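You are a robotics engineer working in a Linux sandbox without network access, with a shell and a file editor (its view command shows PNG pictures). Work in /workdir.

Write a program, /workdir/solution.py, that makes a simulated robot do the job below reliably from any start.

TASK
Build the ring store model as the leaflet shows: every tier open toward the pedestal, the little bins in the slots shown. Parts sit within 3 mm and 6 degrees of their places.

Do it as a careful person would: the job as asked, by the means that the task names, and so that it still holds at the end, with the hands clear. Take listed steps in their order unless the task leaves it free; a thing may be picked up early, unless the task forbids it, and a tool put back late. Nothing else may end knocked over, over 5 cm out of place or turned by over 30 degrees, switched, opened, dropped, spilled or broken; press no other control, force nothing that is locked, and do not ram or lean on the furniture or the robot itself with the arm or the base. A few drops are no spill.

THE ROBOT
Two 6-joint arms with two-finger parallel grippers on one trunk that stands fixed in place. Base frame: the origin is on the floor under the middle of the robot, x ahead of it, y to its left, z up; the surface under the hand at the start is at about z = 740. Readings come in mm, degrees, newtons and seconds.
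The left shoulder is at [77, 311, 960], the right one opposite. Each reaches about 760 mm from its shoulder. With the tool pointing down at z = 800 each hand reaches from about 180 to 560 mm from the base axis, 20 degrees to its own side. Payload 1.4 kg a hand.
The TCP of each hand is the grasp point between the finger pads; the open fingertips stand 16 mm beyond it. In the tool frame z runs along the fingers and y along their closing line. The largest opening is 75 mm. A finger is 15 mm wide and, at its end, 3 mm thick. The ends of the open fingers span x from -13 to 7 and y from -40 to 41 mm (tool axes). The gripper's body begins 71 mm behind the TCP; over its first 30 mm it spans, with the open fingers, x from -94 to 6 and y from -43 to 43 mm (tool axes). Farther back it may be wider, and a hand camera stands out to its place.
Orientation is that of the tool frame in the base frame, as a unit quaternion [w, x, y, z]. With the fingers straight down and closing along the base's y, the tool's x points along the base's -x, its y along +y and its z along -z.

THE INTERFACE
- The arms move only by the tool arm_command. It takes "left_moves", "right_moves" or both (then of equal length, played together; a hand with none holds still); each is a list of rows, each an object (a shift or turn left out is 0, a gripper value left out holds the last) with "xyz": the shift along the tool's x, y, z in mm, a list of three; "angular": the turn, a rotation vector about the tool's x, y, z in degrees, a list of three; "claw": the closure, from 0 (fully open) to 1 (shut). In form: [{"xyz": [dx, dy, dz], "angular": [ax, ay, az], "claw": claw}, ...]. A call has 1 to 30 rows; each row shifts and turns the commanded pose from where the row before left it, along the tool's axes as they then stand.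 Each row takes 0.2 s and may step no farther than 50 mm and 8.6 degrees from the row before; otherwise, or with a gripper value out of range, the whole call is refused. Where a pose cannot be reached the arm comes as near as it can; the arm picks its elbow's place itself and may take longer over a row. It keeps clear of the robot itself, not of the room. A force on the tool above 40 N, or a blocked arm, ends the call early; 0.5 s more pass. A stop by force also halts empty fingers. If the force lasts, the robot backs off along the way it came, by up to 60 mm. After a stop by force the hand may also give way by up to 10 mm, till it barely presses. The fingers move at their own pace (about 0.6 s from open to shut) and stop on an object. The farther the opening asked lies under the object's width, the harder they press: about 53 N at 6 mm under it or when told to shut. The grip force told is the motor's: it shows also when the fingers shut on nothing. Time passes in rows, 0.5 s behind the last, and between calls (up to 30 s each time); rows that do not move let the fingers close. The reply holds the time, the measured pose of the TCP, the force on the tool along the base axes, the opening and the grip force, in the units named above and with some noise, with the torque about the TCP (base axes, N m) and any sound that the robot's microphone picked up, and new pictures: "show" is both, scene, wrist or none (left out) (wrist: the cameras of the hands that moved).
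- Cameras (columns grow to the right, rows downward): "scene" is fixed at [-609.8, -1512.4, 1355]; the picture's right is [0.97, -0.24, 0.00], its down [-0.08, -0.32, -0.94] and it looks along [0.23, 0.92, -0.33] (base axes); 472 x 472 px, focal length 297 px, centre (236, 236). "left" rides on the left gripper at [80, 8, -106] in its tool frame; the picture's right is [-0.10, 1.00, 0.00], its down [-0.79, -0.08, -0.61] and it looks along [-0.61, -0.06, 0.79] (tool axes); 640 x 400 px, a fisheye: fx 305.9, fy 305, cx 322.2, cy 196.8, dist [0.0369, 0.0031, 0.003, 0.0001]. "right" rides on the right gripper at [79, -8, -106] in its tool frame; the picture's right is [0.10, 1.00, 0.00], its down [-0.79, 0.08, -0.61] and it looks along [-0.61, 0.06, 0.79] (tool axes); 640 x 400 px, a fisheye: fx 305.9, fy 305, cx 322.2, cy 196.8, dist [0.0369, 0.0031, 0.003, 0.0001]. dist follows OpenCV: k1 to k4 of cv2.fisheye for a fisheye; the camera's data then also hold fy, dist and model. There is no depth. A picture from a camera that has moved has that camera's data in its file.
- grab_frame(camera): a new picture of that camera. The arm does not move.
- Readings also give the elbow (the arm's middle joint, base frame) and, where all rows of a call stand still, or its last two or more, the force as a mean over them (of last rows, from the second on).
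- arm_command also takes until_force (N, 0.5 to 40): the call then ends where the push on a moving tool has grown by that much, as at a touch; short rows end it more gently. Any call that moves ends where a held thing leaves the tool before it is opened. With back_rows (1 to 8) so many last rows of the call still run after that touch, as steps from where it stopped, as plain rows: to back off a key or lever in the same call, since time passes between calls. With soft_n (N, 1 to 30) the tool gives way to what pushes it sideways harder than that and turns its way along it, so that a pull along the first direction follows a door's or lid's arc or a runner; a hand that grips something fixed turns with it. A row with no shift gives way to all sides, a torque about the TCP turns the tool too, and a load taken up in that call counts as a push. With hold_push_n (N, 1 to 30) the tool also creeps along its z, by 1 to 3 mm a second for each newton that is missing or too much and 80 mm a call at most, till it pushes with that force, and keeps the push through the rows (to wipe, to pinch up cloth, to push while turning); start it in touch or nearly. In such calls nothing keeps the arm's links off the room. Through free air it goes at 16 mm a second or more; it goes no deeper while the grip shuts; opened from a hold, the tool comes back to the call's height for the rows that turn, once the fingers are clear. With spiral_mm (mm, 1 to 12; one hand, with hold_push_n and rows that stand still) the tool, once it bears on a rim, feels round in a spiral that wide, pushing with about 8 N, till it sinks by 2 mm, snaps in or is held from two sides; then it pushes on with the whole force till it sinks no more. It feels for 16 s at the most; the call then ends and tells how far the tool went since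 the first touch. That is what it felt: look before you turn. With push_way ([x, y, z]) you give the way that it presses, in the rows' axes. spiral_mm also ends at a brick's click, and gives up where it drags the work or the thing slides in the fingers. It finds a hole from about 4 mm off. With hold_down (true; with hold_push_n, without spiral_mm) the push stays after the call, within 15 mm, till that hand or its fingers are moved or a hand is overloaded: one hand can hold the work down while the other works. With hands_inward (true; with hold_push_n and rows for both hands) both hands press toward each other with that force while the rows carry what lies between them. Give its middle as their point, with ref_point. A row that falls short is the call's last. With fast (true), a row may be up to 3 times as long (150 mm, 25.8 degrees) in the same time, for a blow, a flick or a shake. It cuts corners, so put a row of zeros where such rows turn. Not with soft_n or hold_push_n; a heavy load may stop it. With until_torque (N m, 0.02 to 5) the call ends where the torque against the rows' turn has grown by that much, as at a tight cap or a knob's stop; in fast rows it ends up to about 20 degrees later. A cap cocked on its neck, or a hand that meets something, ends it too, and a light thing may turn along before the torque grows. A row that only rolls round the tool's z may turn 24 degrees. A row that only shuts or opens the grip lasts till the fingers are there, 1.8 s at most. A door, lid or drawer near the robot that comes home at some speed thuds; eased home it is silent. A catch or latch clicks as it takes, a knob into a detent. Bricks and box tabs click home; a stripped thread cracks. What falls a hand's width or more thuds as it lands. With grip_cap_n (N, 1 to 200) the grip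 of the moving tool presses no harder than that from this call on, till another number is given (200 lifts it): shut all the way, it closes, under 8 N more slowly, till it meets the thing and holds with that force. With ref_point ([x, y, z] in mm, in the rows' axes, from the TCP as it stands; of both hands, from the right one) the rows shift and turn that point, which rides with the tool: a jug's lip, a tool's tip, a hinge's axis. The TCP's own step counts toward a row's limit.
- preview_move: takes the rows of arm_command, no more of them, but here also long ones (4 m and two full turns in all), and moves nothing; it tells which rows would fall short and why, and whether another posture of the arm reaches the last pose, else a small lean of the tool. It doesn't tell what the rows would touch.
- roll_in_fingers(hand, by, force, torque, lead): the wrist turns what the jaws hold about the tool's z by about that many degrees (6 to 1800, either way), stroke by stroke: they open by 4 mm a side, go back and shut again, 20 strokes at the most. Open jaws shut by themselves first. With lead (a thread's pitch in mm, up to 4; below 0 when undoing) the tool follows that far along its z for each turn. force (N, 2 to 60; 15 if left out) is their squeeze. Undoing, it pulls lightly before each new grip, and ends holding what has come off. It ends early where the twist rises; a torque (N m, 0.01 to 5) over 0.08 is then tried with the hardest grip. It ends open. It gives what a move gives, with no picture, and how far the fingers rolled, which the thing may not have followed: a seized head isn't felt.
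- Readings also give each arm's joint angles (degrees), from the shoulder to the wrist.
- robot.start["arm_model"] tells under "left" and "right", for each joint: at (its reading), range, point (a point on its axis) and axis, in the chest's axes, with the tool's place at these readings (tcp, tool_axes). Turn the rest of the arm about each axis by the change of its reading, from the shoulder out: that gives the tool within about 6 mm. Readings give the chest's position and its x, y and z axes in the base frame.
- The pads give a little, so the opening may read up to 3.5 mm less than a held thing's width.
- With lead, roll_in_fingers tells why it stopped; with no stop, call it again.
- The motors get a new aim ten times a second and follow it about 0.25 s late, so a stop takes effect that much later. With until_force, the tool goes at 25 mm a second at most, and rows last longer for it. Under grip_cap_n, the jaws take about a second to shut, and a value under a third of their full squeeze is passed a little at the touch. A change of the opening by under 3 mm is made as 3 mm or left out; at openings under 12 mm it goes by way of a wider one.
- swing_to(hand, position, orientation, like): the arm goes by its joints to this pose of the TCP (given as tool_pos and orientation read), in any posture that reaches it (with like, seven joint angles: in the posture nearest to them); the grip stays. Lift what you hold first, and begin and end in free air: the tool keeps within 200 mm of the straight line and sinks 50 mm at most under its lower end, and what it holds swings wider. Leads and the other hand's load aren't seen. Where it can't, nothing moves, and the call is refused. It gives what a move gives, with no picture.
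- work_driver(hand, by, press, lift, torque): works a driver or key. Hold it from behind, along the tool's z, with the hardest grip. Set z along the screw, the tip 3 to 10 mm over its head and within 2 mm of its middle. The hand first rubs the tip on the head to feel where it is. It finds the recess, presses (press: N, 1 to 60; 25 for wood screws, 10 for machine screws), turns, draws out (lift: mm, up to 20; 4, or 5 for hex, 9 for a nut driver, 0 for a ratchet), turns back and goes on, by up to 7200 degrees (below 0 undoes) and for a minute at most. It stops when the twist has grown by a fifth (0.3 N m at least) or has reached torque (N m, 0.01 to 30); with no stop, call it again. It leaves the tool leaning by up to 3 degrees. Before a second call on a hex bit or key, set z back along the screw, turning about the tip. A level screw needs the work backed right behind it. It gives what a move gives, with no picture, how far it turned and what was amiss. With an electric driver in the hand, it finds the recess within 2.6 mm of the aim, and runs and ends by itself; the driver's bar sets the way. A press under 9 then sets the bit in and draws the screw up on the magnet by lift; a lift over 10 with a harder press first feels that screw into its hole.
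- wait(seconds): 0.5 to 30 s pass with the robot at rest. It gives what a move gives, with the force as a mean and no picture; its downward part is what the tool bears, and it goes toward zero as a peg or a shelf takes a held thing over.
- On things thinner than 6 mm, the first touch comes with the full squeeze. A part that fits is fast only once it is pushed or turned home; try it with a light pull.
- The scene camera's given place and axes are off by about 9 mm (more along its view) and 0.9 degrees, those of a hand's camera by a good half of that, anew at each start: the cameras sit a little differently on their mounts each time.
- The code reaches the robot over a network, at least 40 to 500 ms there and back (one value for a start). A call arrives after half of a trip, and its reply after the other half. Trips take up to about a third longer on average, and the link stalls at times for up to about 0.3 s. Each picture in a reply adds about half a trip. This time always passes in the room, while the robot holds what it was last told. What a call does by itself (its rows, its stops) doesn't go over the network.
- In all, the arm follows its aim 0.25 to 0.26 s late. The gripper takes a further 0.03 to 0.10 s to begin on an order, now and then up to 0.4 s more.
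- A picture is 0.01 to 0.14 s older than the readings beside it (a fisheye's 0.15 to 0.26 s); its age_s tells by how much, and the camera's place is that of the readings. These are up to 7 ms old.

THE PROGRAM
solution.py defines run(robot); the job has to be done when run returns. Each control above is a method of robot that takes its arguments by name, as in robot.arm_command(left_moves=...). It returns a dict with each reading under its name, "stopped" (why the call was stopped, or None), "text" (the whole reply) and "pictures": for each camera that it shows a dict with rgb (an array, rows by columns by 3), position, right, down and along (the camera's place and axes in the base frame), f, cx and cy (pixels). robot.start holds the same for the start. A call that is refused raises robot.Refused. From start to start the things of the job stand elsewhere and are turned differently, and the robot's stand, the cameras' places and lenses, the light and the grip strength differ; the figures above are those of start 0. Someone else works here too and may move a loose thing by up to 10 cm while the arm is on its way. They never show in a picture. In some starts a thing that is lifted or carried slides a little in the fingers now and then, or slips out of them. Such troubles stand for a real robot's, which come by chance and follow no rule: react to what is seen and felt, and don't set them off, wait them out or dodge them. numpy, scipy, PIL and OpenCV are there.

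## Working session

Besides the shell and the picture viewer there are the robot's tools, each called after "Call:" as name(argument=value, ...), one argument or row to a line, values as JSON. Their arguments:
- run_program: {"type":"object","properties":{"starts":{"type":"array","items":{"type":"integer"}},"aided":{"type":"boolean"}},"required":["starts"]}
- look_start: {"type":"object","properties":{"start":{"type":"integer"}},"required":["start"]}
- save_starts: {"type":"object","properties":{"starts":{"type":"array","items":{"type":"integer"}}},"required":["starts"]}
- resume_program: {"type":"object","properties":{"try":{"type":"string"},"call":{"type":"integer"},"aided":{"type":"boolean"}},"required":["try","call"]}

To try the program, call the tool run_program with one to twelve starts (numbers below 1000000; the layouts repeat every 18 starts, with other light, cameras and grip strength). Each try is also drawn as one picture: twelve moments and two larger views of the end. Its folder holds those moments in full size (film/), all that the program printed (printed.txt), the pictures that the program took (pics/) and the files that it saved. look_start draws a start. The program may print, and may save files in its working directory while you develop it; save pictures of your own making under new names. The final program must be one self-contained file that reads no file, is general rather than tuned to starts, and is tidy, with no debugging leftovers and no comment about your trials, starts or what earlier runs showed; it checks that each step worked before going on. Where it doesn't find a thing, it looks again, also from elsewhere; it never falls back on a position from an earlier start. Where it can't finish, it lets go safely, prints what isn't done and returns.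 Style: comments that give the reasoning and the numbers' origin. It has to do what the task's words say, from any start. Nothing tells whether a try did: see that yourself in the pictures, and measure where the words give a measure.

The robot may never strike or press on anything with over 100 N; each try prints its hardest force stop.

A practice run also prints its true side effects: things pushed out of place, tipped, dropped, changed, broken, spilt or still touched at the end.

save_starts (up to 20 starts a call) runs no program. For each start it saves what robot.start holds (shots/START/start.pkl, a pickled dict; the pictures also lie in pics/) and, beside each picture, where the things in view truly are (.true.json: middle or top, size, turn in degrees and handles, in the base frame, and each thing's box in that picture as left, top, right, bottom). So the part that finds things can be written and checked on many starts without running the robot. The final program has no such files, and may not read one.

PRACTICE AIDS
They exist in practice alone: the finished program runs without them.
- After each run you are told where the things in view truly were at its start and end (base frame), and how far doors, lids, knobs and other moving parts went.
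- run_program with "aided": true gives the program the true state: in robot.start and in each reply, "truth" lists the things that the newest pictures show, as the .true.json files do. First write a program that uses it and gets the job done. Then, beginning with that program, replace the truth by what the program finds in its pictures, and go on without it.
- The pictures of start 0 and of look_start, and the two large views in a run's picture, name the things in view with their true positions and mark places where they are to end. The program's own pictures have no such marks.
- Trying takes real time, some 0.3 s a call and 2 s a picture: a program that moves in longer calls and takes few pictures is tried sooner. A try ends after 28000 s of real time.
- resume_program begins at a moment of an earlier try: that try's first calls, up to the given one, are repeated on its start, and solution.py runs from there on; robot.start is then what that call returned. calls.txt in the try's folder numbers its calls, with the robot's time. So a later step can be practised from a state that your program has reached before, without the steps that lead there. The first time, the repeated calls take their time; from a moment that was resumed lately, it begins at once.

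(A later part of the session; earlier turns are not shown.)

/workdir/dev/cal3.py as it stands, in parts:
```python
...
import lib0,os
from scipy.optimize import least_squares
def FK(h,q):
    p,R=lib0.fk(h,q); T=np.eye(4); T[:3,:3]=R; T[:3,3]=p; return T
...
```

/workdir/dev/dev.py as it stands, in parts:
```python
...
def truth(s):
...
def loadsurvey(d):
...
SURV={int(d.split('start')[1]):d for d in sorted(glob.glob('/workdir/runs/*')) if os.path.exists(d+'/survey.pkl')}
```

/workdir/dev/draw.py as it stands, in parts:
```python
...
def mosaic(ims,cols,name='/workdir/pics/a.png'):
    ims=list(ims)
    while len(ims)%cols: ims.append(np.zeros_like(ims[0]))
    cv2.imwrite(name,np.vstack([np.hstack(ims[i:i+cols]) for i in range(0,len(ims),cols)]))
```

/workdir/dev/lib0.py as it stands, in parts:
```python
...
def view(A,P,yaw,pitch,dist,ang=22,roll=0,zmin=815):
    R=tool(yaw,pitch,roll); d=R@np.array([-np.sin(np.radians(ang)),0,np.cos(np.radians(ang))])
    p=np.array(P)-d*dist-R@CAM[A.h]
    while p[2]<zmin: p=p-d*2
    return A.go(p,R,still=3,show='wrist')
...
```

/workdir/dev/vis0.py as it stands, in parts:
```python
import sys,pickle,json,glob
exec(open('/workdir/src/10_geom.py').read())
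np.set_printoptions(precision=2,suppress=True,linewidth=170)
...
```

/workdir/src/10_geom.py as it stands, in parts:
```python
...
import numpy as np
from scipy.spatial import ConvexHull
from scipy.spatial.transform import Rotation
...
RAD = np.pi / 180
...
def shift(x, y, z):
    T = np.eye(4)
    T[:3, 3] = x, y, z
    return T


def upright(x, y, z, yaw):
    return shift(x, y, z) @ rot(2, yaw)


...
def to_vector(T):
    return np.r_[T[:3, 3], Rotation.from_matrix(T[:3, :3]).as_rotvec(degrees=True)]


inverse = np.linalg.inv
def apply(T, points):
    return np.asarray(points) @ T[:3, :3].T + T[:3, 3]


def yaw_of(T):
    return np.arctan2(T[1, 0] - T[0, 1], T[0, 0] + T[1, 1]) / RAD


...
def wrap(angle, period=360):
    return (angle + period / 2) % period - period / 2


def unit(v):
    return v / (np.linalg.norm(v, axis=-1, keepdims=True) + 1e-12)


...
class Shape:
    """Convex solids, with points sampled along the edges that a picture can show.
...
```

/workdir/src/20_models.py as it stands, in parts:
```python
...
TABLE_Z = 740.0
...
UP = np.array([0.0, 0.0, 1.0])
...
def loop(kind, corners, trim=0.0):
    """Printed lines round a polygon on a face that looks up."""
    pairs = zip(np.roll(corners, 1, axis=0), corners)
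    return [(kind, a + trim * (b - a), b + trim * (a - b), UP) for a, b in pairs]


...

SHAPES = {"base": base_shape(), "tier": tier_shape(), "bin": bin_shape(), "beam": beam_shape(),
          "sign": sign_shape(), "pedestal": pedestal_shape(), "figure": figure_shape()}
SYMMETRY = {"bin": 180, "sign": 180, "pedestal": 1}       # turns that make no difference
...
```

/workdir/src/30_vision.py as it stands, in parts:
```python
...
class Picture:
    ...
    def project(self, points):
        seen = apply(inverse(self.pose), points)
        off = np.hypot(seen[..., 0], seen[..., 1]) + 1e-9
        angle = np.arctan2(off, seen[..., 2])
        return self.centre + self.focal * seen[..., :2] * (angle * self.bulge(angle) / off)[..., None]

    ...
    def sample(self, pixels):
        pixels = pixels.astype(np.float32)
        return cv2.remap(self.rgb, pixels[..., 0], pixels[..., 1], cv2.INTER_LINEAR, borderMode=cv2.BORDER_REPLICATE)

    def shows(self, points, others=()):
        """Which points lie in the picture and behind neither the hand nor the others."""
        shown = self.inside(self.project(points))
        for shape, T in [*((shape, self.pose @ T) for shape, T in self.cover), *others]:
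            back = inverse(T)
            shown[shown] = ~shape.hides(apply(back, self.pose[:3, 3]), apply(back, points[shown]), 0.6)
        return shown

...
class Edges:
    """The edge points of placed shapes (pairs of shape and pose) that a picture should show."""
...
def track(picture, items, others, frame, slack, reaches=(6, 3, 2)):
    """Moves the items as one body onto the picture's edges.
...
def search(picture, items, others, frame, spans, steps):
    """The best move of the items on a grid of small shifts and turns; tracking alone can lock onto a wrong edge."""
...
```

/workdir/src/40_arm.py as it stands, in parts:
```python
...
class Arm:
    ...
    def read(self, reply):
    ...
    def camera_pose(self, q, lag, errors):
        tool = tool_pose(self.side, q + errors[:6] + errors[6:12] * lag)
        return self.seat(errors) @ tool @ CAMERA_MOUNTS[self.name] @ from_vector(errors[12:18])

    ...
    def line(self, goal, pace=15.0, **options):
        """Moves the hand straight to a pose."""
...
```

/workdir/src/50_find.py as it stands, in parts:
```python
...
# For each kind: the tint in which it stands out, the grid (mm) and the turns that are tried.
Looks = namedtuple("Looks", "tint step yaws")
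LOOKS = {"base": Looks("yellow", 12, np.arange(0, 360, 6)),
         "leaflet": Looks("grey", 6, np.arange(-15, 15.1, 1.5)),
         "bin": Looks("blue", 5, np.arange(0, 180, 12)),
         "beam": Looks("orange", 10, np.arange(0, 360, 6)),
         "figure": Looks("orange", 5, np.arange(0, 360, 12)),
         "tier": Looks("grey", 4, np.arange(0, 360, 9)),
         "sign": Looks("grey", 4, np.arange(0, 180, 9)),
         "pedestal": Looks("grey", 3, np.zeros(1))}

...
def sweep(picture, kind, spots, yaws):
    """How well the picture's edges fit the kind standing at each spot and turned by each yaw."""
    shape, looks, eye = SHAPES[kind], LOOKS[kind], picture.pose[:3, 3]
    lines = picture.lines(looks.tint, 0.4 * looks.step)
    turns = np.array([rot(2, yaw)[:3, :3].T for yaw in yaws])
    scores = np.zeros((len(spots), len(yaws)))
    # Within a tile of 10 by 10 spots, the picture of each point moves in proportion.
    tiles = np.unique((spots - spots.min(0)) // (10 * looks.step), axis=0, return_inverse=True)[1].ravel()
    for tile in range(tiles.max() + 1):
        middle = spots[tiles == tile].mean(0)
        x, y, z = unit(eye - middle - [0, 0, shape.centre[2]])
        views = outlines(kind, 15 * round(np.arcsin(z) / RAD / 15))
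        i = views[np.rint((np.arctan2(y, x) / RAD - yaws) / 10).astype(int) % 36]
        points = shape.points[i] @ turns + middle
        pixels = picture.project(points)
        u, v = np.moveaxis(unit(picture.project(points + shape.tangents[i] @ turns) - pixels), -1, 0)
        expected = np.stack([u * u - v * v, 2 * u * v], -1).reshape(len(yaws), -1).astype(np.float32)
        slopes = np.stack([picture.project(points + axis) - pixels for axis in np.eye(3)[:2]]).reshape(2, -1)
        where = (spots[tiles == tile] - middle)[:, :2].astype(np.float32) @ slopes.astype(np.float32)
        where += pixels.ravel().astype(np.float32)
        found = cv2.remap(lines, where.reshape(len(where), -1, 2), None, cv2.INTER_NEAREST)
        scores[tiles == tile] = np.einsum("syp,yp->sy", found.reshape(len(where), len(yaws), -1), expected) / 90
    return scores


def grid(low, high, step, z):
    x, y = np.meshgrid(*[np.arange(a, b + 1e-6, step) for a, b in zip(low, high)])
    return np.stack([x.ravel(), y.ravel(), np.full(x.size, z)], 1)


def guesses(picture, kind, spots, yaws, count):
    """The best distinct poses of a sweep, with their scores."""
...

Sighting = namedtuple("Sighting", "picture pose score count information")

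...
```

```bash
cd /workdir && python - <<'E'
s=open('/workdir/src/50_find.py').read()
a=s.index('Sighting = namedtuple')
s=s[:a]+'''class Sighting:
    """A thing fitted to one picture, starting within `off` mm and `tilt` degrees of where it is."""

    def __init__(self, picture, kind, pose, others=(), off=5.0, tilt=0.5):
        shape, middle = SHAPES[kind], shift(*SHAPES[kind].centre)
        turn = 0.01 if kind == "pedestal" else off / shape.radius / RAD
        reaches = (20, 14, 9, 6, 4, 3, 2)
        if tilt < 1:
            spans, steps = (off, off, off / 2, 0, 0, turn), (off / 4, off / 4, off / 2, 1, 1, turn / 2)
            pose = search(picture, [(shape, pose)], others, pose @ middle, spans, steps)[0] @ pose
            reaches = (4, 3, 2)
        fit = track(picture, [(shape, pose)], others, pose @ middle, (off, off, off, tilt, tilt, turn), reaches)
        self.picture, self.score, self.count = picture, fit.score, fit.count
        self.seen = inverse(picture.pose) @ fit.move @ pose
        # Besides the fit's own doubt: the arm's model holds to 0.7 mm and 0.2 degrees, and
        # a shape that is 0.4 mm too large or small seems nearer or farther.
        depth = apply(inverse(self.seen @ middle), [0, 0, 0]) * 0.4 / shape.radius
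        doubt = np.linalg.inv(fit.information + 1e-4 * np.eye(6)) + np.diag([0.5] * 3 + [0.04] * 3)
        doubt[:3, :3] += np.outer(depth, depth)
        self.weight = np.linalg.cholesky(np.linalg.inv(doubt)).T

    @property
    def pose(self):
        return self.picture.pose @ self.seen


def level_of(kind):
    return TABLE_Z + PLATE * (kind == "base")


class Thing:
    def __init__(self, kind, pose, sightings=()):
        self.kind, self.shape, self.sightings = kind, SHAPES[kind], list(sightings)
        self.pose = upright(*pose[:2, 3], level_of(kind), yaw_of(pose))

    @property
    def item(self):
        return self.shape, self.pose


# How far the entries of Arm.errors are expected to be off.
ERROR_SIZES = np.array([3.0] * 6 + [0.4] * 6 + [8.0] * 3 + [1.2] * 3 + [8.0] * 3 + [0.8] * 3)


def calibrate(arms, things, pictures):
    """Finds the arms' errors and the things' places that best explain all sightings of upright things."""
    owners, sightings = zip(*[(n, s) for n, thing in enumerate(things) for s in thing.sightings])
    cameras = [pictures.index(s.picture) for s in sightings]
    middles = np.array([shift(*things[n].shape.centre) for n in owners])
    seen = np.array([s.seen for s in sightings]) @ middles
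    weights = np.array([s.weight for s in sightings])

    @lru_cache(maxsize=8)
    def camera_poses(errors):
        errors = np.reshape(errors, (-1, 24))
        return np.array([p.arm.camera_pose(p.q, p.lag, errors[arms.index(p.arm)]) for p in pictures])

    def places(x):
        return np.array([upright(a, b, level_of(t.kind), yaw) for t, (a, b, yaw) in zip(things, x[48:].reshape(-1, 3))])

    def misses(x):
        E = inverse(places(x)[list(owners)] @ middles) @ camera_poses(tuple(x[:48]))[cameras] @ seen
        turn = (E[:, [2, 0, 1], [1, 2, 0]] - E[:, [1, 2, 0], [2, 0, 1]]) / 2 / RAD
        miss = np.einsum("nij,nj->ni", weights, np.hstack([E[:, :3, 3], turn]))
        # A sighting that misses by far is a wrong fit; it must not pull in proportion.
        miss /= (1 + np.sum(miss ** 2, 1, keepdims=True) / 16) ** 0.3
        return np.r_[miss.ravel(), x[:48] / np.tile(ERROR_SIZES, 2)]

    start = np.r_[arms[0].errors, arms[1].errors, np.ravel([[*t.pose[:2, 3], yaw_of(t.pose)] for t in things])]
    x = least_squares(misses, start, method="lm", ftol=1e-4, x_scale="jac").x
    arms[0].errors, arms[1].errors = x[:24], x[24:48]
    for thing, pose in zip(things, places(x)):
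        thing.pose = pose
    for picture, pose in zip(pictures, camera_poses(tuple(x[:48]))):
        picture.pose = pose
    return misses(x)[:-48].reshape(-1, 6)


def sight_base(picture):
    """The base in a picture whose camera may be off by several degrees, or None."""
    found = guesses(picture, "base", grid((260, -360), (660, 360), 12, level_of("base")), LOOKS["base"].yaws, 3)
    sightings = [Sighting(picture, "base", pose, off=20, tilt=4) for score, pose in found if score > 0.06]
    best = max(sightings, key=lambda s: s.score, default=None)
    # Right fits score 0.7 or more; a fit that is one tower off gets about 0.55.
    return best if best and best.score > 0.67 and best.count > 300 else None
'''
open('/workdir/src/50_find.py','w').write(s)
s=open('/workdir/src/10_geom.py').read()
s=s.replace("from scipy.spatial import ConvexHull","from scipy.optimize import least_squares\nfrom scipy.spatial import ConvexHull")
open('/workdir/src/10_geom.py','w').write(s)
E
cat >> dev/dev.py <<'E'
def calibrated(s):
    arms,P=loadsurvey(SURV[s]); arms=list(arms.values()); S=[x for x in map(sight_base,P) if x]
    base=Thing('base',max(S,key=lambda x:x.count).pose,S); m=calibrate(arms,[base],P); return arms,P,base,m
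E
cat > /tmp/v.py <<'E'
exec(open('/workdir/dev/dev.py').read())
for s in SURV:
    t=time.time(); arms,P,base,m=calibrated(s); B=[T for k,T in truth(s) if k=='base'][0]
    print(s,len(m),'rms',np.sqrt((m**2).mean(0)),'base',to_vector(inverse(B)@base.pose)[[0,1,5]],round(time.time()-t,1))
    for a in arms: print('   ',a.errors.round(1))
E
python /tmp/v.py
```

```text
2 13 rms [0.77 0.86 0.49 0.61 0.59 0.43] base [10.97  3.91 -0.6 ] 6.4
    [ 1.   0.9  0.1  0.7  0.6  1.5 -0.2  0.   0.1 -0.   0.1 -0.1  2.2  0.6 -1.3  0.2  0.9  0.3 -1.2  4.2 -0.4 -0.1 -0.4 -0.1]
    [-0.9  0.9  1.1  2.1 -0.9  1.1 -0.2 -0.1 -0.  -0.4 -0.2 -0.2  3.4 -0.4 -2.2  0.  -0.5 -0.4  1.2 -4.2 -0.3  0.  -0.6 -0.1]
0 17 rms [0.5  0.47 0.71 0.54 0.43 0.57] base [20.    7.1  -2.11] 5.8
    [ 2.1  1.1 -1.7 -3.4 -0.4  4.5 -0.3  0.  -0.  -0.  -0.1 -0.4  1.5  2.2 -2.  -0.1  0.8 -0.4 -2.6  2.1 -5.3  0.1 -0.8 -0.1]
    [-1.8  1.4 -0.9  3.2  1.5  1.  -0.3 -0.1 -0.1 -0.3 -0.2 -0.2 -2.   1.3 -1.1 -0.4 -0.4  0.   2.6 -2.1 -1.9 -0.3 -1.  -0.1]
10 18 rms [0.42 0.48 0.86 0.75 0.64 0.51] base [ 0.87 -3.13  0.91] 6.2
    [-0.4  1.3 -1.6  2.2  0.3  0.7 -0.4 -0.1 -0.1 -0.2 -0.1 -0.2 -0.1  0.8 -3.5 -0.3  0.  -0.1  0.7 -0.8 -1.8 -0.1 -0.7  0. ]
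    [ 0.7  1.1 -0.9 -0.1  0.3 -3.8 -0.3 -0.   0.  -0.1 -0.1 -0.2  1.3 -2.7 -5.2  0.2  0.3 -0.6 -0.7  0.8 -0.7  0.1 -0.9  0. ]
11 17 rms [0.65 0.5  0.58 0.75 0.48 0.61] base [ 7.3  -2.05  1.24] 6.0
    [-1.1  1.5 -1.2  2.2 -0.8 -2.5 -0.6 -0.  -0.  -0.2 -0.1 -0.2  3.2 -2.4 -8.9  0.2 -0.2  0.2  1.5  0.8  1.3  0.2 -1.2  0.1]
    [ 1.1  1.3 -0.8 -1.1  1.   2.9 -0.4 -0.  -0.1 -0.  -0.1 -0.2  4.1 -1.2  3.2 -0.1 -0.7 -0.2 -1.5 -0.8 -3.3  0.2 -1.1  0.1]
12 18 rms [0.42 0.28 0.63 0.71 0.36 0.77] base [ 4.34 -2.85 -1.13] 5.7
    [ 1.   0.9 -0.1 -0.8  1.6  1.9 -0.5 -0.  -0.1 -0.1 -0.1 -0.2  0.8 -0.8 -5.9 -0.1 -0.1 -0.5 -1.5 -0.6  3.   0.  -0.8 -0.1]
    [-1.2  1.1 -0.6  2.5 -0.7  1.  -0.4 -0.1 -0.1 -0.2 -0.1 -0.3  3.  -0.8  0.3 -0.6  0.4  0.3  1.5  0.6 -1.1 -0.2 -0.6 -0.1]
13 18 rms [0.59 0.49 0.49 0.58 0.65 0.66] base [20.01 -6.49 -3.  ] 6.2
    [ 2.1  1.1 -1.5 -2.4 -2.5 -1.5 -0.7 -0.1 -0.1 -0.1 -0.2 -0.4  0.   2.2 -2.8 -0.4 -0.2  0.1 -3.1  0.5 -0.5  0.2 -0.2 -0.2]
    [ -2.5   0.6  -1.9   7.3   1.3  -1.8  -0.4  -0.1   0.   -0.3  -0.   -0.3  -3.2   1.9  -4.2  -0.3  -0.   -0.2   3.1  -0.5 -13.2  -0.5  -0.1  -0.2]
17 16 rms [0.38 0.51 0.4  0.55 0.6  0.66] base [ 6.56 -7.47 -0.49] 5.2
    [  0.2   0.5  -0.4  -2.3  -1.2   1.8  -0.5   0.   -0.   -0.1  -0.1  -0.2  -1.   -2.2 -11.8  -0.3  -0.2  -0.4  -0.4  -0.3  -2.5   0.1  -0.6  -0. ]
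    [-0.3  1.   0.4 -1.4  1.7  0.1 -0.5 -0.1 -0.  -0.3 -0.2 -0.4  3.9 -1.3 -0.6  0.2  0.  -0.2  0.4  0.3  1.5 -0.2 -1.  -0. ]
4 16 rms [0.54 0.66 0.59 0.71 0.5  0.48] base [16.65  0.2  -2.36] 5.8
    [ 1.5  0.3 -1.8 -2.8 -1.2  0.1 -0.2  0.1  0.1 -0.   0.  -0.3 -2.6  0.6 -1.4  0.2 -0.1  0.1 -2.4 -0.6 -2.1 -0.   0.  -0.1]
    [-1.9  2.1 -0.2  2.2  1.6  2.4 -0.4 -0.1 -0.1 -0.1 -0.1 -0.4 -1.9 -0.8 -2.8 -0.8 -0.3  0.4  2.4  0.6 -7.   0.1 -1.8 -0.1]
9 18 rms [0.45 0.53 0.64 0.77 0.28 0.43] base [-2.45 -6.32 -0.05] 6.2
    [ 0.4  1.1  0.4 -2.7  0.6  2.5 -0.5 -0.1 -0.1 -0.3 -0.2 -0.3 -2.6  1.5 -7.4  0.6  0.5  0.1 -0.8  1.7  0.6  0.  -0.9 -0. ]
    [-0.8  1.  -0.1 -0.7 -1.4  0.9 -0.3 -0.  -0.1 -0.1 -0.2 -0.3  0.6  2.7  0.2 -0.5  0.3  0.4  0.8 -1.7 -0.6 -0.  -0.8 -0.1]
```

```bash
cd /workdir && cat > /tmp/v.py <<'E'
exec(open('/workdir/dev/dev.py').read())
from scipy.optimize import minimize
out=[]
for s,x0,y0 in ((2,600,-160),(11,760,-110),(17,620,40)):
    arms,P,base,m=calibrated(s)
    def rect(p,x,yaw,lean,st,mask=True):
        T=upright(x,y0,740,yaw)@rot(1,lean); u,v=np.meshgrid(np.arange(260,-260,-st),np.arange(320,-20,-st)); Q=apply(T,np.stack([0*u,u,v],-1))
        im=p.sample(p.project(Q)); ok=p.shows(Q.reshape(-1,3)).reshape(u.shape) if mask else None; return im,ok
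    M={}
    for p in P:
        im,ok=rect(p,x0,0,27,4); ok=cv2.erode(ok.astype(np.uint8),np.ones((5,5)))>0; ok[:,:22]=0; ok[:,-22:]=0; ok[:12]=0; ok[-8:]=0
        if ok.sum()>1800: M[p]=ok
    def cost(x,b=1.5):
        A=[]
        for p,ok in M.items():
            g=np.log(rect(p,*x,4,False)[0].mean(2)+10); g=cv2.GaussianBlur(g,(0,0),b)-cv2.GaussianBlur(g,(0,0),4*b); A.append(g*ok/np.sqrt((g[ok]**2).mean()))
        return -(np.sum(A,0)**2).mean()
    x=min([(x0+d,0,27) for d in range(-60,61,8)],key=cost); x=minimize(cost,x,method='Nelder-Mead',options=dict(initial_simplex=np.vstack([x,x+np.diag([6,2,3])]),xatol=.1,fatol=1e-3)).x
    print(s,len(M),x,base.pose[:2,3],yaw_of(base.pose))
    acc=0;w=0
    for p in M:
        im,ok=rect(p,*x,1); ok=cv2.erode(ok.astype(np.uint8),np.ones((15,15)))[...,None]*1.0; ok*=1/np.linalg.norm(p.pose[:3,3]-[x[0]+60,y0,860])**4; acc=acc+im*ok/np.percentile(im[ok[...,0]>0],80); w=w+ok
    im=np.clip(acc/(w+1e-20)*200,0,255).astype(np.uint8)[...,::-1].copy(); im=cv2.resize(im,None,fx=2,fy=2)
    for k in range(0,1040,40): cv2.line(im,(k,0),(k,6),(0,0,255))
    out.append(im)
mosaic(out[:2],1)
E
python /tmp/v.py
```

```text
2 9 [606.5    3.33  29.72] [ 406.1 -166.1] -179.60471235619852
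11 5 [768.4    6.95  31.63] [ 488.28 -105.17] 81.23720723042726
17 9 [663.7   -4.04  29.38] [389.81  32.76] 1.5056764619364431
```

View /workdir/pics/a.png

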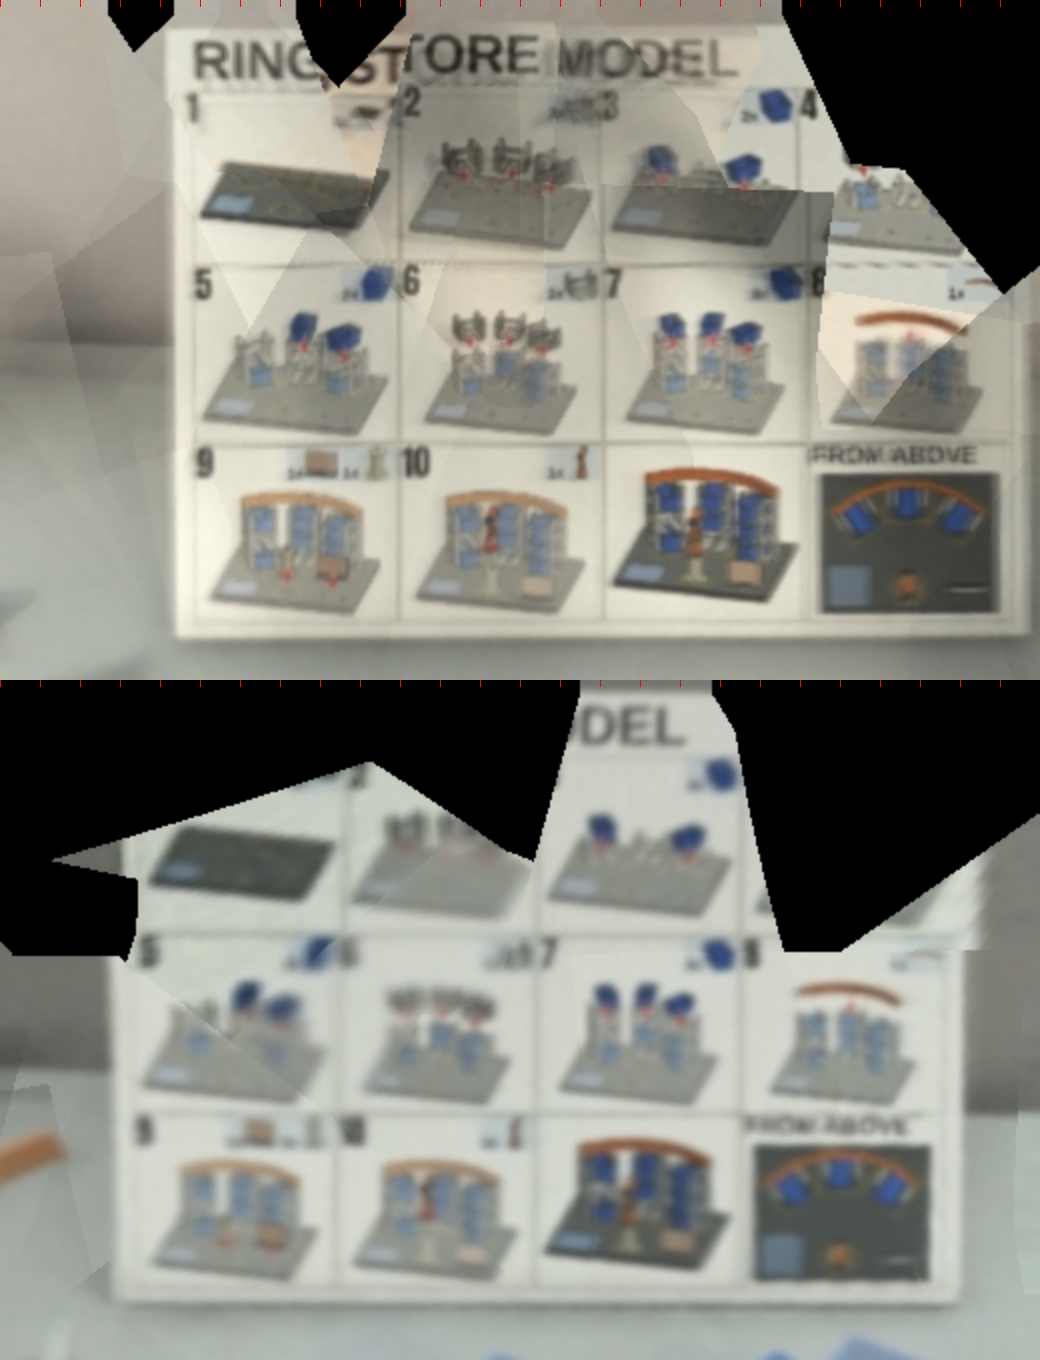

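```bash
cd /workdir && python - <<'E'
s=open('/workdir/src/20_models.py').read()
s=s.replace('''SHAPES = {"base"''','''def leaflet_shape():
    """An A3 sheet that leans back by 30 degrees, away from the robot; its grid and dark panel show well."""
    lean = rot(1, 30) @ rot(2, -90) @ rot(0, 90)
    lines = loop(STEP, np.array([[109, 13, 0], [198, 13, 0], [198, 82, 0], [109, 82, 0]]))
    lines += [(STEP, [x, 9, 0], [x, 274, 0], UP) for x in (-101, 0, 101)]
    lines += [(STEP, [-200, y, 0], [200, y, 0], UP) for y in (98, 186)]
    prints = [(kind, apply(lean, a), apply(lean, b), lean[:3, 2]) for kind, a, b, _ in lines]
    return Shape([apply(lean, box(-212, 212, 0, 301, -1, 0))], prints, 6.0)


SHAPES = {"leaflet": leaflet_shape(), "base"''')
open('/workdir/src/20_models.py','w').write(s)
E
cat >> src/50_find.py <<'E'


def clear_view(picture, points, others=()):
    """Which points the picture shows from near enough and from well above."""
    rays = picture.pose[:3, 3] - points
    good = (np.linalg.norm(rays, axis=1) < 500) & (unit(rays)[:, 2] > 0.42)
    good[good] = picture.shows(points[good], others)
    return good


def sight_all(pictures, kind, pose, others, off):
    """Sightings of a thing in the (at most four) pictures that show the most of it, the nearest first."""
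    shape = SHAPES[kind]
    points = apply(pose, shape.points[::len(shape.points) // 40])
    ranked = sorted(((clear_view(p, points, others).mean(), np.linalg.norm(p.pose[:3, 3] - pose[:3, 3]), n)
                     for n, p in enumerate(pictures)), key=lambda view: -view[0] ** 2 / view[1])
    return [Sighting(pictures[n], kind, pose, others, off) for share, _, n in ranked[:4] if share > 0.4]


def free_spots(spots, kind, known):
    """Spots where a thing of this kind could stand without running into a known one."""
    shape = SHAPES[kind]
    room = 0 if kind == "beam" else 0.8 * np.minimum(-shape.low, shape.high)[:2].min()
    for thing in known:
        local = apply(inverse(thing.pose), spots)[:, :2]
        if thing.kind != "beam":
            spots = spots[np.maximum(thing.shape.low[:2] - local, local - thing.shape.high[:2]).max(1) > room]
    return spots


def find(kind, count, pictures, known, low, high):
    """Up to `count` more things of a kind between two corners of the table."""
    shape, looks, others = SHAPES[kind], LOOKS[kind], [thing.item for thing in known]
    area, proposals = free_spots(grid(low, high, looks.step, TABLE_Z), kind, known), []
    for picture in pictures:
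        spots = area[clear_view(picture, area + shape.centre * UP)]
        # Only spots with edges about them are worth a sweep.
        busy = cv2.blur(np.linalg.norm(picture.lines(looks.tint, 0.4 * looks.step), axis=2), (41, 41))
        u, v = picture.project(spots + shape.centre * UP).astype(int).T
        spots = spots[busy[v, u] > (0.05 if looks.tint == "grey" else 0.01)]
        if len(spots):
            proposals += guesses(picture, kind, spots, looks.yaws, 2 * count + 2)
    proposals.sort(key=lambda proposal: -proposal[0])
    return proposals
E
cat > /tmp/v.py <<'E'
exec(open('/workdir/dev/dev.py').read())
for s in SURV:
    arms,P,base,m=calibrated(s); TR=truth(s); G=base.pose@inverse([T for k,T in TR if k=='base'][0]); print('==',s)
    for kind,count in (('bin',7),('tier',9)):
        t=time.time(); pr=find(kind,count,P,[base],(150,-760),(800,650)); ts=[G@T for k,T in TR if k==kind]; seen={}; bad=[]
        for sc,T in pr:
            d=[np.linalg.norm(T[:2,3]-U[:2,3]) for U in ts]; i=int(np.argmin(d))
            if d[i]<18: seen.setdefault(i,[]).append((sc,d[i],wrap(yaw_of(T)-yaw_of(ts[i]),SYMMETRY.get(kind,360))))
            else: bad.append((round(sc*100),int(T[0,3]),int(T[1,3])))
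        print(kind,round(time.time()-t,1),' | '.join(f"{v[0][0]*100:.0f} d{v[0][1]:.0f} y{v[0][2]:.0f}" for v in seen.values()),'BAD',bad[:1],[b[0] for b in bad[:9]])
E
python /tmp/v.py
```

```text
== 2
bin 1.0 76 d4 y2 | 74 d2 y-3 | 70 d4 y-3 | 70 d1 y-4 | 68 d3 y-0 | 63 d5 y2 BAD [(65, 305, -375)] [65, 63, 62, 61, 61, 44, 37, 36, 35]
tier 6.8 39 d3 y-2 | 39 d2 y4 | 37 d3 y1 | 37 d1 y-5 | 37 d3 y-1 | 36 d5 y3 | 35 d1 y-5 | 31 d3 y5 | 31 d6 y2 BAD [(33, 750, 508)] [33, 33, 32, 31, 30, 30, 29, 28, 28]
== 0
bin 0.8 72 d1 y0 | 66 d4 y0 | 66 d4 y1 | 65 d3 y4 | 64 d4 y-4 | 62 d2 y2 BAD [(64, 615, -280)] [64, 64, 64, 60, 59, 30, 29, 29, 29]
tier 5.0 43 d1 y2 | 38 d4 y-6 | 34 d1 y-5 | 32 d5 y-2 | 31 d5 y0 | 29 d4 y0 | 29 d2 y-2 | 27 d3 y1 | 25 d2 y-5 BAD [(41, 182, -148)] [41, 37, 37, 36, 34, 34, 34, 34, 34]
== 10
bin 0.9 68 d3 y2 | 67 d2 y2 | 67 d1 y-2 | 64 d3 y1 | 62 d6 y0 | 59 d3 y5 BAD [(63, 590, -190)] [63, 62, 61, 59, 49, 43, 37, 34, 33]
tier 5.4 35 d4 y3 | 32 d4 y0 | 31 d4 y-4 | 30 d5 y3 | 29 d5 y-3 | 29 d2 y1 | 28 d2 y-1 | 27 d3 y0 | 22 d4 y-4 BAD [(37, 190, -136)] [37, 35, 35, 35, 34, 34, 33, 33, 33]
== 11
bin 0.7 66 d4 y3 | 66 d1 y-0 | 65 d4 y-1 | 65 d5 y-0 | 63 d3 y-1 | 61 d3 y5 BAD [(62, 420, -460)] [62, 45, 30, 28, 28, 28, 26, 25, 24]
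tier 5.8 38 d4 y2 | 37 d1 y-2 | 33 d2 y-4 | 33 d5 y-4 | 32 d0 y-4 | 30 d4 y3 | 29 d5 y4 | 29 d4 y2 | 27 d5 y1 BAD [(39, 482, 560)] [39, 36, 34, 34, 34, 33, 33, 33, 33]
== 12
bin 0.9 74 d1 y-1 | 68 d1 y-2 | 66 d4 y2 | 66 d6 y-2 | 66 d4 y-1 | 57 d1 y-4 BAD [(72, 575, -295)] [72, 64, 62, 35, 32, 32, 32, 31, 31]
tier 5.3 39 d4 y0 | 35 d2 y3 | 35 d1 y0 | 35 d0 y-3 | 33 d6 y-2 | 31 d2 y2 | 27 d7 y-2 | 25 d1 y1 | 24 d2 y-2 BAD [(39, 178, -144)] [39, 38, 37, 37, 37, 35, 35, 35, 35]
== 13
bin 0.8 76 d1 y-0 | 64 d2 y-5 | 64 d1 y-1 | 63 d2 y-5 | 63 d2 y3 | 60 d2 y7 BAD [(64, 285, -510)] [64, 56, 36, 32, 31, 31, 30, 28, 26]
tier 4.5 39 d3 y3 | 36 d3 y1 | 36 d2 y-0 | 35 d5 y1 | 34 d1 y5 | 32 d3 y3 | 32 d1 y-6 | 29 d1 y4 | 21 d3 y4 BAD [(33, 782, 572)] [33, 33, 32, 31, 31, 31, 31, 31, 30]
== 17
bin 0.9 69 d3 y-5 | 67 d4 y-3 | 66 d1 y-2 | 66 d2 y3 | 60 d3 y4 | 59 d1 y-5 BAD [(64, 500, -280)] [64, 64, 62, 61, 60, 60, 49, 47, 36]
tier 5.3 34 d5 y1 | 33 d1 y0 | 33 d3 y2 | 32 d1 y2 | 32 d2 y0 | 31 d5 y3 | 30 d1 y2 | 28 d2 y2 | 25 d5 y-6 BAD [(40, 186, -144)] [40, 37, 36, 36, 35, 35, 35, 34, 34]
== 4
bin 0.8 70 d3 y0 | 69 d3 y0 | 68 d3 y6 | 65 d3 y5 | 64 d2 y4 | 64 d5 y-3 BAD [(67, 450, -530)] [67, 65, 63, 32, 32, 30, 27, 27, 26]
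tier 5.1 43 d2 y-1 | 35 d7 y0 | 34 d4 y1 | 33 d7 y4 | 32 d5 y3 | 32 d5 y-1 | 29 d1 y-5 | 29 d5 y-2 | 29 d3 y3 BAD [(36, 778, 496)] [36, 36, 36, 35, 35, 34, 34, 34, 33]
== 9
bin 0.9 72 d2 y-2 | 68 d2 y-3 | 66 d1 y-4 | 64 d4 y6 | 62 d1 y4 | 62 d5 y-5 BAD [(72, 525, -375)] [72, 71, 67, 50, 42, 36, 32, 31, 31]
tier 5.6 36 d2 y-3 | 36 d3 y-3 | 34 d4 y0 | 32 d2 y-2 | 32 d2 y-5 | 31 d6 y-4 | 31 d1 y-1 | 31 d5 y-1 | 25 d17 y7 BAD [(40, 186, -156)] [40, 39, 37, 36, 36, 36, 34, 34, 34]
```

```bash
cd /workdir && python - <<'E'
s=open('/workdir/src/50_find.py').read()
s=s.replace('''        expected = np.stack([u * u - v * v, 2 * u * v], -1).reshape(len(yaws), -1).astype(np.float32)
''','''        expected = np.stack([u * u - v * v, 2 * u * v], -1)
        if kind in ("tier", "pedestal"):    # so that one long edge, such as the table's, scores nothing
            expected -= expected.mean(1, keepdims=True)
        expected = expected.reshape(len(yaws), -1).astype(np.float32)
''')
open('/workdir/src/50_find.py','w').write(s)
E
cat > /tmp/v.py <<'E'
exec(open('/workdir/dev/dev.py').read())
for s in list(SURV):
    arms,P,base,m=calibrated(s); TR=truth(s); G=base.pose@inverse([T for k,T in TR if k=='base'][0]); print('==',s)
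    for kind,count in (('tier',9),):
        t=time.time(); pr=find(kind,count,P,[base],(170,-760),(780,650)); ts=[G@T for k,T in TR if k==kind]; seen={}; bad=[]
        def ver(T): S=sight_all(P,kind,T,[base.item],7); return np.mean([x.score for x in S]) if S else 0
        for sc,T in pr:
            d=[np.linalg.norm(T[:2,3]-U[:2,3]) for U in ts]; i=int(np.argmin(d))
            if d[i]<18: seen.setdefault(i,[]).append((sc,d[i],wrap(yaw_of(T)-yaw_of(ts[i]),SYMMETRY.get(kind,360)),T))
            else: bad.append((round(sc*100),T))
        print(kind,round(time.time()-t,1),' | '.join(f"{v[0][0]*100:.0f} d{v[0][1]:.0f} y{v[0][2]:.0f} v{ver(v[0][3])*100:.0f}/{ver(v[0][3]@rot(2,180))*100:.0f}" for v in seen.values()),'BAD',[f"{b[0]}v{ver(b[1])*100:.0f}" for b in bad[:6]],round(time.time()-t,1))
E
python /tmp/v.py
```

```text
== 2
tier 6.2 33 d1 y4 v72/64 | 32 d3 y5 v71/63 | 31 d3 y1 v70/63 | 30 d3 y-2 v74/66 | 29 d6 y2 v70/63 | 29 d1 y3 v73/65 | 28 d5 y4 v75/64 | 28 d3 y-1 v71/63 | 27 d1 y4 v71/62 BAD ['25v45', '24v41', '23v47', '23v44', '23v54', '23v50'] 8.8
== 0
tier 4.9 36 d4 y2 v75/67 | 30 d1 y-5 v76/67 | 30 d3 y-2 v72/65 | 30 d8 y-6 v76/70 | 29 d1 y0 v74/67 | 26 d5 y-2 v74/68 | 26 d4 y0 v73/68 | 24 d3 y1 v71/66 | 22 d2 y-5 v77/68 BAD ['27v48', '26v47', '26v46', '25v48', '25v49', '25v48'] 7.3
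== 10
tier 5.3 30 d2 y1 v69/60 | 29 d1 y3 v71/62 | 27 d3 y0 v69/59 | 27 d2 y-1 v70/61 | 27 d5 y-3 v69/61 | 26 d1 y3 v69/60 | 24 d5 y0 v68/59 | 23 d2 y5 v67/61 | 20 d4 y-4 v66/60 BAD ['25v41', '23v47', '23v39', '23v45', '22v50', '22v41'] 7.4
== 11
tier 5.6 33 d3 y-2 v69/64 | 30 d4 y2 v73/66 | 29 d5 y-4 v67/61 | 28 d0 y-4 v70/61 | 27 d5 y4 v73/63 | 26 d3 y5 v73/67 | 26 d4 y3 v70/63 | 25 d1 y1 v72/64 | 25 d4 y2 v74/67 BAD ['30v40', '27v46', '26v57', '25v45', '24v43', '24v44'] 8.1
== 12
tier 5.5 37 d4 y0 v71/64 | 35 d1 y0 v69/61 | 32 d2 y3 v70/60 | 30 d2 y-2 v68/60 | 29 d2 y2 v67/59 | 28 d4 y-3 v68/60 | 23 d3 y1 v64/57 | 22 d2 y-2 v63/56 | 20 d3 y-2 v66/58 BAD ['31v45', '30v43', '29v45', '26v45', '25v45', '25v43'] 7.8
== 13
tier 4.9 34 d3 y3 v72/62 | 30 d2 y-0 v71/64 | 29 d2 y1 v67/60 | 28 d3 y1 v73/64 | 28 d1 y5 v70/60 | 28 d3 y3 v66/59 | 27 d1 y4 v71/57 | 26 d6 y-6 v71/64 | 21 d3 y4 v61/56 BAD ['31v49', '25v48', '24v47', '24v47', '24v51', '23v47'] 7.4
== 17
tier 4.8 30 d1 y2 v73/65 | 30 d2 y0 v73/64 | 28 d2 y2 v72/63 | 28 d5 y1 v75/68 | 28 d1 y0 v73/67 | 28 d1 y2 v72/65 | 28 d3 y2 v77/67 | 24 d5 y3 v72/65 | 19 d5 y-6 v73/64 BAD ['25v55', '25v56', '25v44', '25v52', '24v47', '24v46'] 7.0
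== 4
tier 5.1 34 d2 y0 v72/63 | 32 d3 y-1 v70/63 | 31 d2 y-8 v72/63 | 30 d5 y-1 v71/62 | 28 d1 y-5 v70/62 | 28 d2 y-2 v70/62 | 28 d1 y3 v71/65 | 27 d3 y-5 v70/64 | 26 d8 y-6 v71/64 BAD ['24v49', '23v50', '23v51', '23v40', '23v35', '22v39'] 7.5
== 9
tier 5.0 33 d3 y-3 v68/61 | 31 d2 y-3 v69/61 | 28 d6 y-2 v70/62 | 28 d2 y-5 v70/62 | 28 d4 y0 v70/62 | 25 d5 y-1 v67/60 | 24 d4 y-1 v72/64 | 22 d17 y7 v52/46 | 21 d4 y-4 v69/62 BAD ['29v46', '29v45', '27v46', '26v45', '26v44', '25v47'] 7.4
```

```bash
cd /workdir && python - <<'E'
s=open('/workdir/src/50_find.py').read()
a=s.index("        expected = np.stack([u * u"); b=s.index("        slopes = np.stack([picture")
s=s[:a]+'''        expected = np.stack([u * u - v * v, 2 * u * v], -1)
        # Edges along the commonest direction and the rest must both fit, else the table's edge would do.
        along = np.sum(expected * unit(expected.mean(1, keepdims=True)), -1, keepdims=True) > 0
        weights = [expected * part / (part.sum(1, keepdims=True) + 1) for part in (along, ~along)]
        weights = np.stack(weights, -1).reshape(len(yaws), -1, 2).astype(np.float32)
'''+s[b:]
s=s.replace('''        scores[tiles == tile] = np.einsum("syp,yp->sy", found.reshape(len(where), len(yaws), -1), expected) / 90
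''','''        both = found.reshape(len(where), len(yaws), -1).transpose(1, 0, 2) @ weights
        scores[tiles == tile] = np.sqrt(both.clip(0).prod(-1)).T
''')
s=s.replace('''        self.seen = inverse''','''        self.match = match(picture, kind, fit.move @ pose, others)
        self.seen = inverse''')
s=s.replace('''class Sighting:''','''def match(picture, kind, pose, others):
    """How well edges of the right direction lie where the thing should show them: 0 in clutter, 1 at best."""
    edges = Edges(picture, [(SHAPES[kind], pose)], others)
    if len(edges) < 12:
        return 0.0
    lines = picture.lines("grey" if kind in ("base", "figure") else LOOKS[kind].tint, 0.7)
    found = cv2.remap(lines, edges.pixels[None].astype(np.float32), None, cv2.INTER_LINEAR)[0]
    u, v = edges.along.T
    return float(np.mean(found[:, 0] * (u * u - v * v) + found[:, 1] * 2 * u * v))


class Sighting:''')
open('/workdir/src/50_find.py','w').write(s)
E
sed -i 's/x.score for x in S/x.match for x in S/' /tmp/v.py; python /tmp/v.py
```

```text
== 2
tier 7.6 35 d5 y4 v48/26 | 34 d3 y1 v46/27 | 33 d3 y-2 v52/30 | 33 d1 y4 v44/28 | 32 d1 y4 v48/31 | 31 d6 y2 v45/26 | 31 d3 y5 v42/25 | 30 d3 y-1 v48/30 | 29 d1 y3 v44/28 BAD ['27v12', '26v15', '25v11', '24v11', '23v14', '23v15'] 10.4
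== 0
tier 5.3 39 d4 y2 v51/30 | 35 d1 y-5 v45/28 | 34 d5 y-2 v48/30 | 31 d4 y3 v50/29 | 30 d2 y-2 v43/24 | 30 d1 y0 v37/23 | 27 d4 y0 v45/24 | 26 d2 y-5 v38/21 | 24 d3 y1 v40/27 BAD ['31v20', '30v14', '29v20', '29v19', '29v21', '28v13'] 7.9
== 10
tier 5.7 31 d5 y-3 v46/27 | 31 d4 y3 v48/26 | 30 d2 y1 v38/20 | 28 d2 y-1 v38/20 | 27 d3 y0 v39/20 | 26 d1 y-6 v39/22 | 25 d4 y5 v38/22 | 23 d14 y5 v17/7 | 21 d5 y0 v44/23 BAD ['27v24', '27v17', '27v21', '26v12', '25v19', '25v26'] 7.9
== 11
tier 5.8 34 d4 y2 v46/28 | 33 d3 y-2 v42/26 | 32 d5 y-4 v37/20 | 32 d3 y5 v48/27 | 31 d4 y-4 v47/28 | 30 d5 y4 v40/22 | 29 d1 y1 v39/25 | 28 d4 y3 v45/29 | 26 d4 y2 v42/22 BAD ['31v22', '30v9', '28v16', '28v21', '28v17', '28v4'] 8.5
== 12
tier 5.9 36 d4 y0 v49/29 | 36 d2 y3 v45/25 | 34 d1 y0 v48/28 | 31 d4 y-3 v44/26 | 30 d2 y2 v45/26 | 29 d2 y-2 v41/23 | 25 d2 y-2 v35/18 | 25 d3 y1 v40/22 | 23 d3 y-2 v41/25 BAD ['31v16', '30v21', '30v17', '29v10', '27v16', '27v24'] 8.7
== 13
tier 4.9 40 d3 y3 v49/27 | 33 d5 y1 v41/21 | 33 d2 y-0 v48/27 | 32 d3 y3 v45/25 | 32 d3 y1 v51/28 | 30 d1 y4 v37/19 | 29 d3 y5 v44/23 | 27 d6 y-6 v43/23 | 21 d15 y94 v6/10 BAD ['31v14', '29v17', '28v8', '28v20', '26v16', '26v12'] 7.5
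== 17
tier 5.5 34 d3 y2 v43/22 | 33 d1 y2 v45/25 | 32 d1 y2 v43/24 | 31 d1 y0 v46/26 | 31 d5 y1 v47/27 | 31 d2 y0 v43/24 | 29 d1 y-6 v45/27 | 27 d2 y2 v37/21 | 22 d5 y-6 v45/24 BAD ['29v19', '29v14', '28v24', '27v30', '27v9', '27v11'] 8.1
== 4
tier 5.6 38 d2 y-1 v50/27 | 35 d2 y0 v47/27 | 32 d1 y1 v50/32 | 30 d2 y-5 v42/24 | 29 d2 y3 v45/27 | 29 d5 y-1 v45/29 | 29 d2 y-2 v40/21 | 28 d3 y-6 v45/28 | 26 d1 y4 v43/21 BAD ['28v21', '26v13', '26v8', '25v20', '24v17', '24v6'] 8.5
== 9
tier 5.9 34 d2 y-3 v37/21 | 31 d3 y-3 v43/28 | 31 d4 y0 v41/23 | 30 d2 y-5 v44/25 | 29 d5 y-1 v37/22 | 29 d6 y-2 v42/23 | 28 d4 y-1 v47/29 | 26 d10 y-2 v35/20 | 24 d3 y-4 v42/27 BAD ['32v18', '31v29', '29v14', '28v15', '28v20', '27v18'] 8.4
```

```bash
cd /workdir && python - <<'E'
s=open('/workdir/src/50_find.py').read()
a=s.index("            proposals += guesses(picture")
s=s[:a]+'''            proposals += [(*guess, picture) for guess in guesses(picture, kind, spots, looks.yaws, 3 * count + 2)]
    tried, found = [], []
    for _, pose, picture in sorted(proposals, key=lambda proposal: -proposal[0]):
        if len(tried) < 20 + 10 * count and not any(alike(kind, pose, other, looks.step) for other in tried):
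            tried.append(pose)
            first = Sighting(picture, kind, pose, others, 1.2 * looks.step)
            if first.match > 0.8 * looks.least and not any(alike(kind, first.pose, t.pose, 6) for t in found):
                found.append(Thing(kind, first.pose))
                found[-1].sightings = sight_all(pictures, kind, found[-1].pose, others, 6) or [first]
    best = []
    for thing in sorted(found, key=lambda thing: -thing.match):
        if DEBUG: DEBUG.append((kind, round(thing.match * 100), len(thing.sightings), thing.pose[:2, 3].astype(int), all(gap(thing.pose, t.pose) > 1.1 * shape.radius for t in best)))
        if len(best) < count and thing.match > looks.least and all(gap(thing.pose, t.pose) > 1.1 * shape.radius for t in best):
            best.append(thing)
    return best
'''
s=s.replace('''def clear_view(''','''def gap(a, b):
    return np.linalg.norm(a[:2, 3] - b[:2, 3])


def alike(kind, a, b, within):
    return gap(a, b) < 1.5 * within and abs(wrap(yaw_of(a) - yaw_of(b), SYMMETRY.get(kind, 360))) < 14


def clear_view(''')
s=s.replace('''        return self.shape, self.pose
''','''        return self.shape, self.pose

    @property
    def match(self):
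        """The sightings' mean match; a thing that few pictures confirm counts for less."""
        return sum(s.match for s in self.sightings) / (len(self.sightings) + 0.2)
''')
s=s.replace('"tint step yaws"','"tint step yaws least"').replace("np.arange(0, 360, 6))","np.arange(0, 360, 6), 0.25)").replace("1.5)),","1.5), 0.2),").replace("12)),\n         \"b","12), 0.3),\n         \"b").replace("360, 12)),","360, 12), 0.2),").replace("360, 9)),","360, 9), 0.3),").replace("180, 9)),","180, 9), 0.3),").replace("np.zeros(1))}","np.zeros(1), 0.25)}\nDEBUG = []")
open('/workdir/src/50_find.py','w').write(s)
E
sed -n 8,20p src/50_find.py
cat > /tmp/v.py <<'E'
exec(open('/workdir/dev/dev.py').read())
KIT={'leaflet':1,'bin':7,'beam':1,'figure':1,'tier':9,'sign':1,'pedestal':1}
for s in [int(a) for a in sys.argv[1:]] or list(SURV):
    arms,P,base,m=calibrated(s); TR=truth(s); print('==',s); known=[base]; line=''
    for kind,count in KIT.items():
        t=time.time(); DEBUG[:]=[0]
        lo,hi=((540,base.pose[1,3]-120),(820,base.pose[1,3]+120)) if kind=='leaflet' else ((170,-760),(780,650))
        f=find(kind,count,P,known,lo,hi); known+=f; D=[d for d in DEBUG[1:] if d[4]]
        line+=f"{kind} {len(f)} {time.time()-t:.0f}s [{D[min(count,len(D))-1][1] if D else ''}/{D[count][1] if len(D)>count else '-'}]  "
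    t=time.time(); m=calibrate(arms,known,P); print(line,'rms',np.sqrt((m**2).mean(0)).round(1),round(time.time()-t))
    A=np.array([T[:2,3] for k,T in TR]); G=base.pose@inverse([T for k,T in TR if k=='base'][0]); Bm=[]
    for k,T in TR: c=min([x for x in known if x.kind==k],key=lambda x:gap(x.pose,G@T)); Bm.append((*c.pose[:2,3],wrap(yaw_of(c.pose)-yaw_of(G@T),SYMMETRY.get(k,360))))
    Bm=np.array(Bm); M=cv2.estimateAffinePartial2D(A,Bm[:,:2],method=cv2.LMEDS)[0]; print('   xy err',np.linalg.norm(A@M[:,:2].T+M[:,2]-Bm[:,:2],axis=1).round(0),'scale',round(np.hypot(*M[0,:2]),4),'yaw',np.abs(Bm[:,2]).max().round(1))
    G=np.eye(4); G[:2,:2]=M[:,:2]/np.hypot(*M[0,:2]); G[:2,3]=M[:,2]
    pickle.dump([(x.kind,inverse(G)@x.pose) for x in known],open(f'dev/lay{s}.pkl','wb'))
    print('   ',[(x.kind,*map(int,(inverse(G)@x.pose)[:2,3]),int(yaw_of(inverse(G)@x.pose))) for x in known if x.kind not in('tier','bin','base')])
E
python /tmp/v.py 2 0 10 11 12 > /tmp/o1 & python /tmp/v.py 13 17 4 9 > /tmp/o2; wait; cat /tmp/o1 /tmp/o2
```

```text
Looks = namedtuple("Looks", "tint step yaws least")
LOOKS = {"base": Looks("yellow", 12, np.arange(0, 360, 6), 0.25),
         "leaflet": Looks("grey", 6, np.arange(-15, 15.1, 1.5), 0.2),
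         "bin": Looks("blue", 5, np.arange(0, 180, 12), 0.3),
         "beam": Looks("orange", 10, np.arange(0, 360, 6), 0.25),
         "figure": Looks("orange", 5, np.arange(0, 360, 12), 0.2),
         "tier": Looks("grey", 4, np.arange(0, 360, 9), 0.3),
         "sign": Looks("grey", 4, np.arange(0, 180, 9), 0.3),
         "pedestal": Looks("grey", 3, np.zeros(1), 0.25)}
DEBUG = []


@lru_cache(maxsize=None)
== 2
leaflet 1 3s [66/-]  bin 7 9s [81/-]  beam 1 5s [66/26]  figure 1 4s [54/5]  tier 9 28s [42/16]  sign 1 10s [74/29]  pedestal 1 3s [60/13]   rms [0.8 0.6 0.7 0.5 0.6 0.5] 2
== 13
leaflet 1 2s [62/-]  bin 7 5s [79/-]  beam 1 4s [69/29]  figure 1 4s [57/-]  tier 9 33s [32/-]  sign 1 8s [62/40]  pedestal 1 3s [66/15]   rms [0.5 0.5 0.7 0.6 0.6 0.5] 2Traceback (most recent call last):
  File "/tmp/v.py", line 13, in <module>
    Bm=np.array(Bm); M=cv2.estimateAffinePartial2D(A,Bm[:,:2],method=cv2.LMEDS)[0]; print('   xy err',np.linalg.norm(A@M[:,:2].T+M[:,2]-Bm[:,:2],axis=1).round(0),'scale',round(np.hypot(*M[0,:2]),4),'yaw',np.abs(Bm[:,2]).max().round(1))
                       ~~~~~~~~~~~~~~~~~~~~~~~~~~~^^^^^^^^^^^^^^^^^^^^^^^^^^^^^
cv2.error: OpenCV(4.12.0) /io/opencv/modules/calib3d/src/ptsetreg.cpp:1108: error: (-215:Assertion failed) count >= 0 && to.checkVector(2) == count in function 'estimateAffinePartial2D'

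Traceback (most recent call last):
  File "/tmp/v.py", line 13, in <module>
    Bm=np.array(Bm); M=cv2.estimateAffinePartial2D(A,Bm[:,:2],method=cv2.LMEDS)[0]; print('   xy err',np.linalg.norm(A@M[:,:2].T+M[:,2]-Bm[:,:2],axis=1).round(0),'scale',round(np.hypot(*M[0,:2]),4),'yaw',np.abs(Bm[:,2]).max().round(1))
                       ~~~~~~~~~~~~~~~~~~~~~~~~~~~^^^^^^^^^^^^^^^^^^^^^^^^^^^^^
cv2.error: OpenCV(4.12.0) /io/opencv/modules/calib3d/src/ptsetreg.cpp:1108: error: (-215:Assertion failed) count >= 0 && to.checkVector(2) == count in function 'estimateAffinePartial2D'
```

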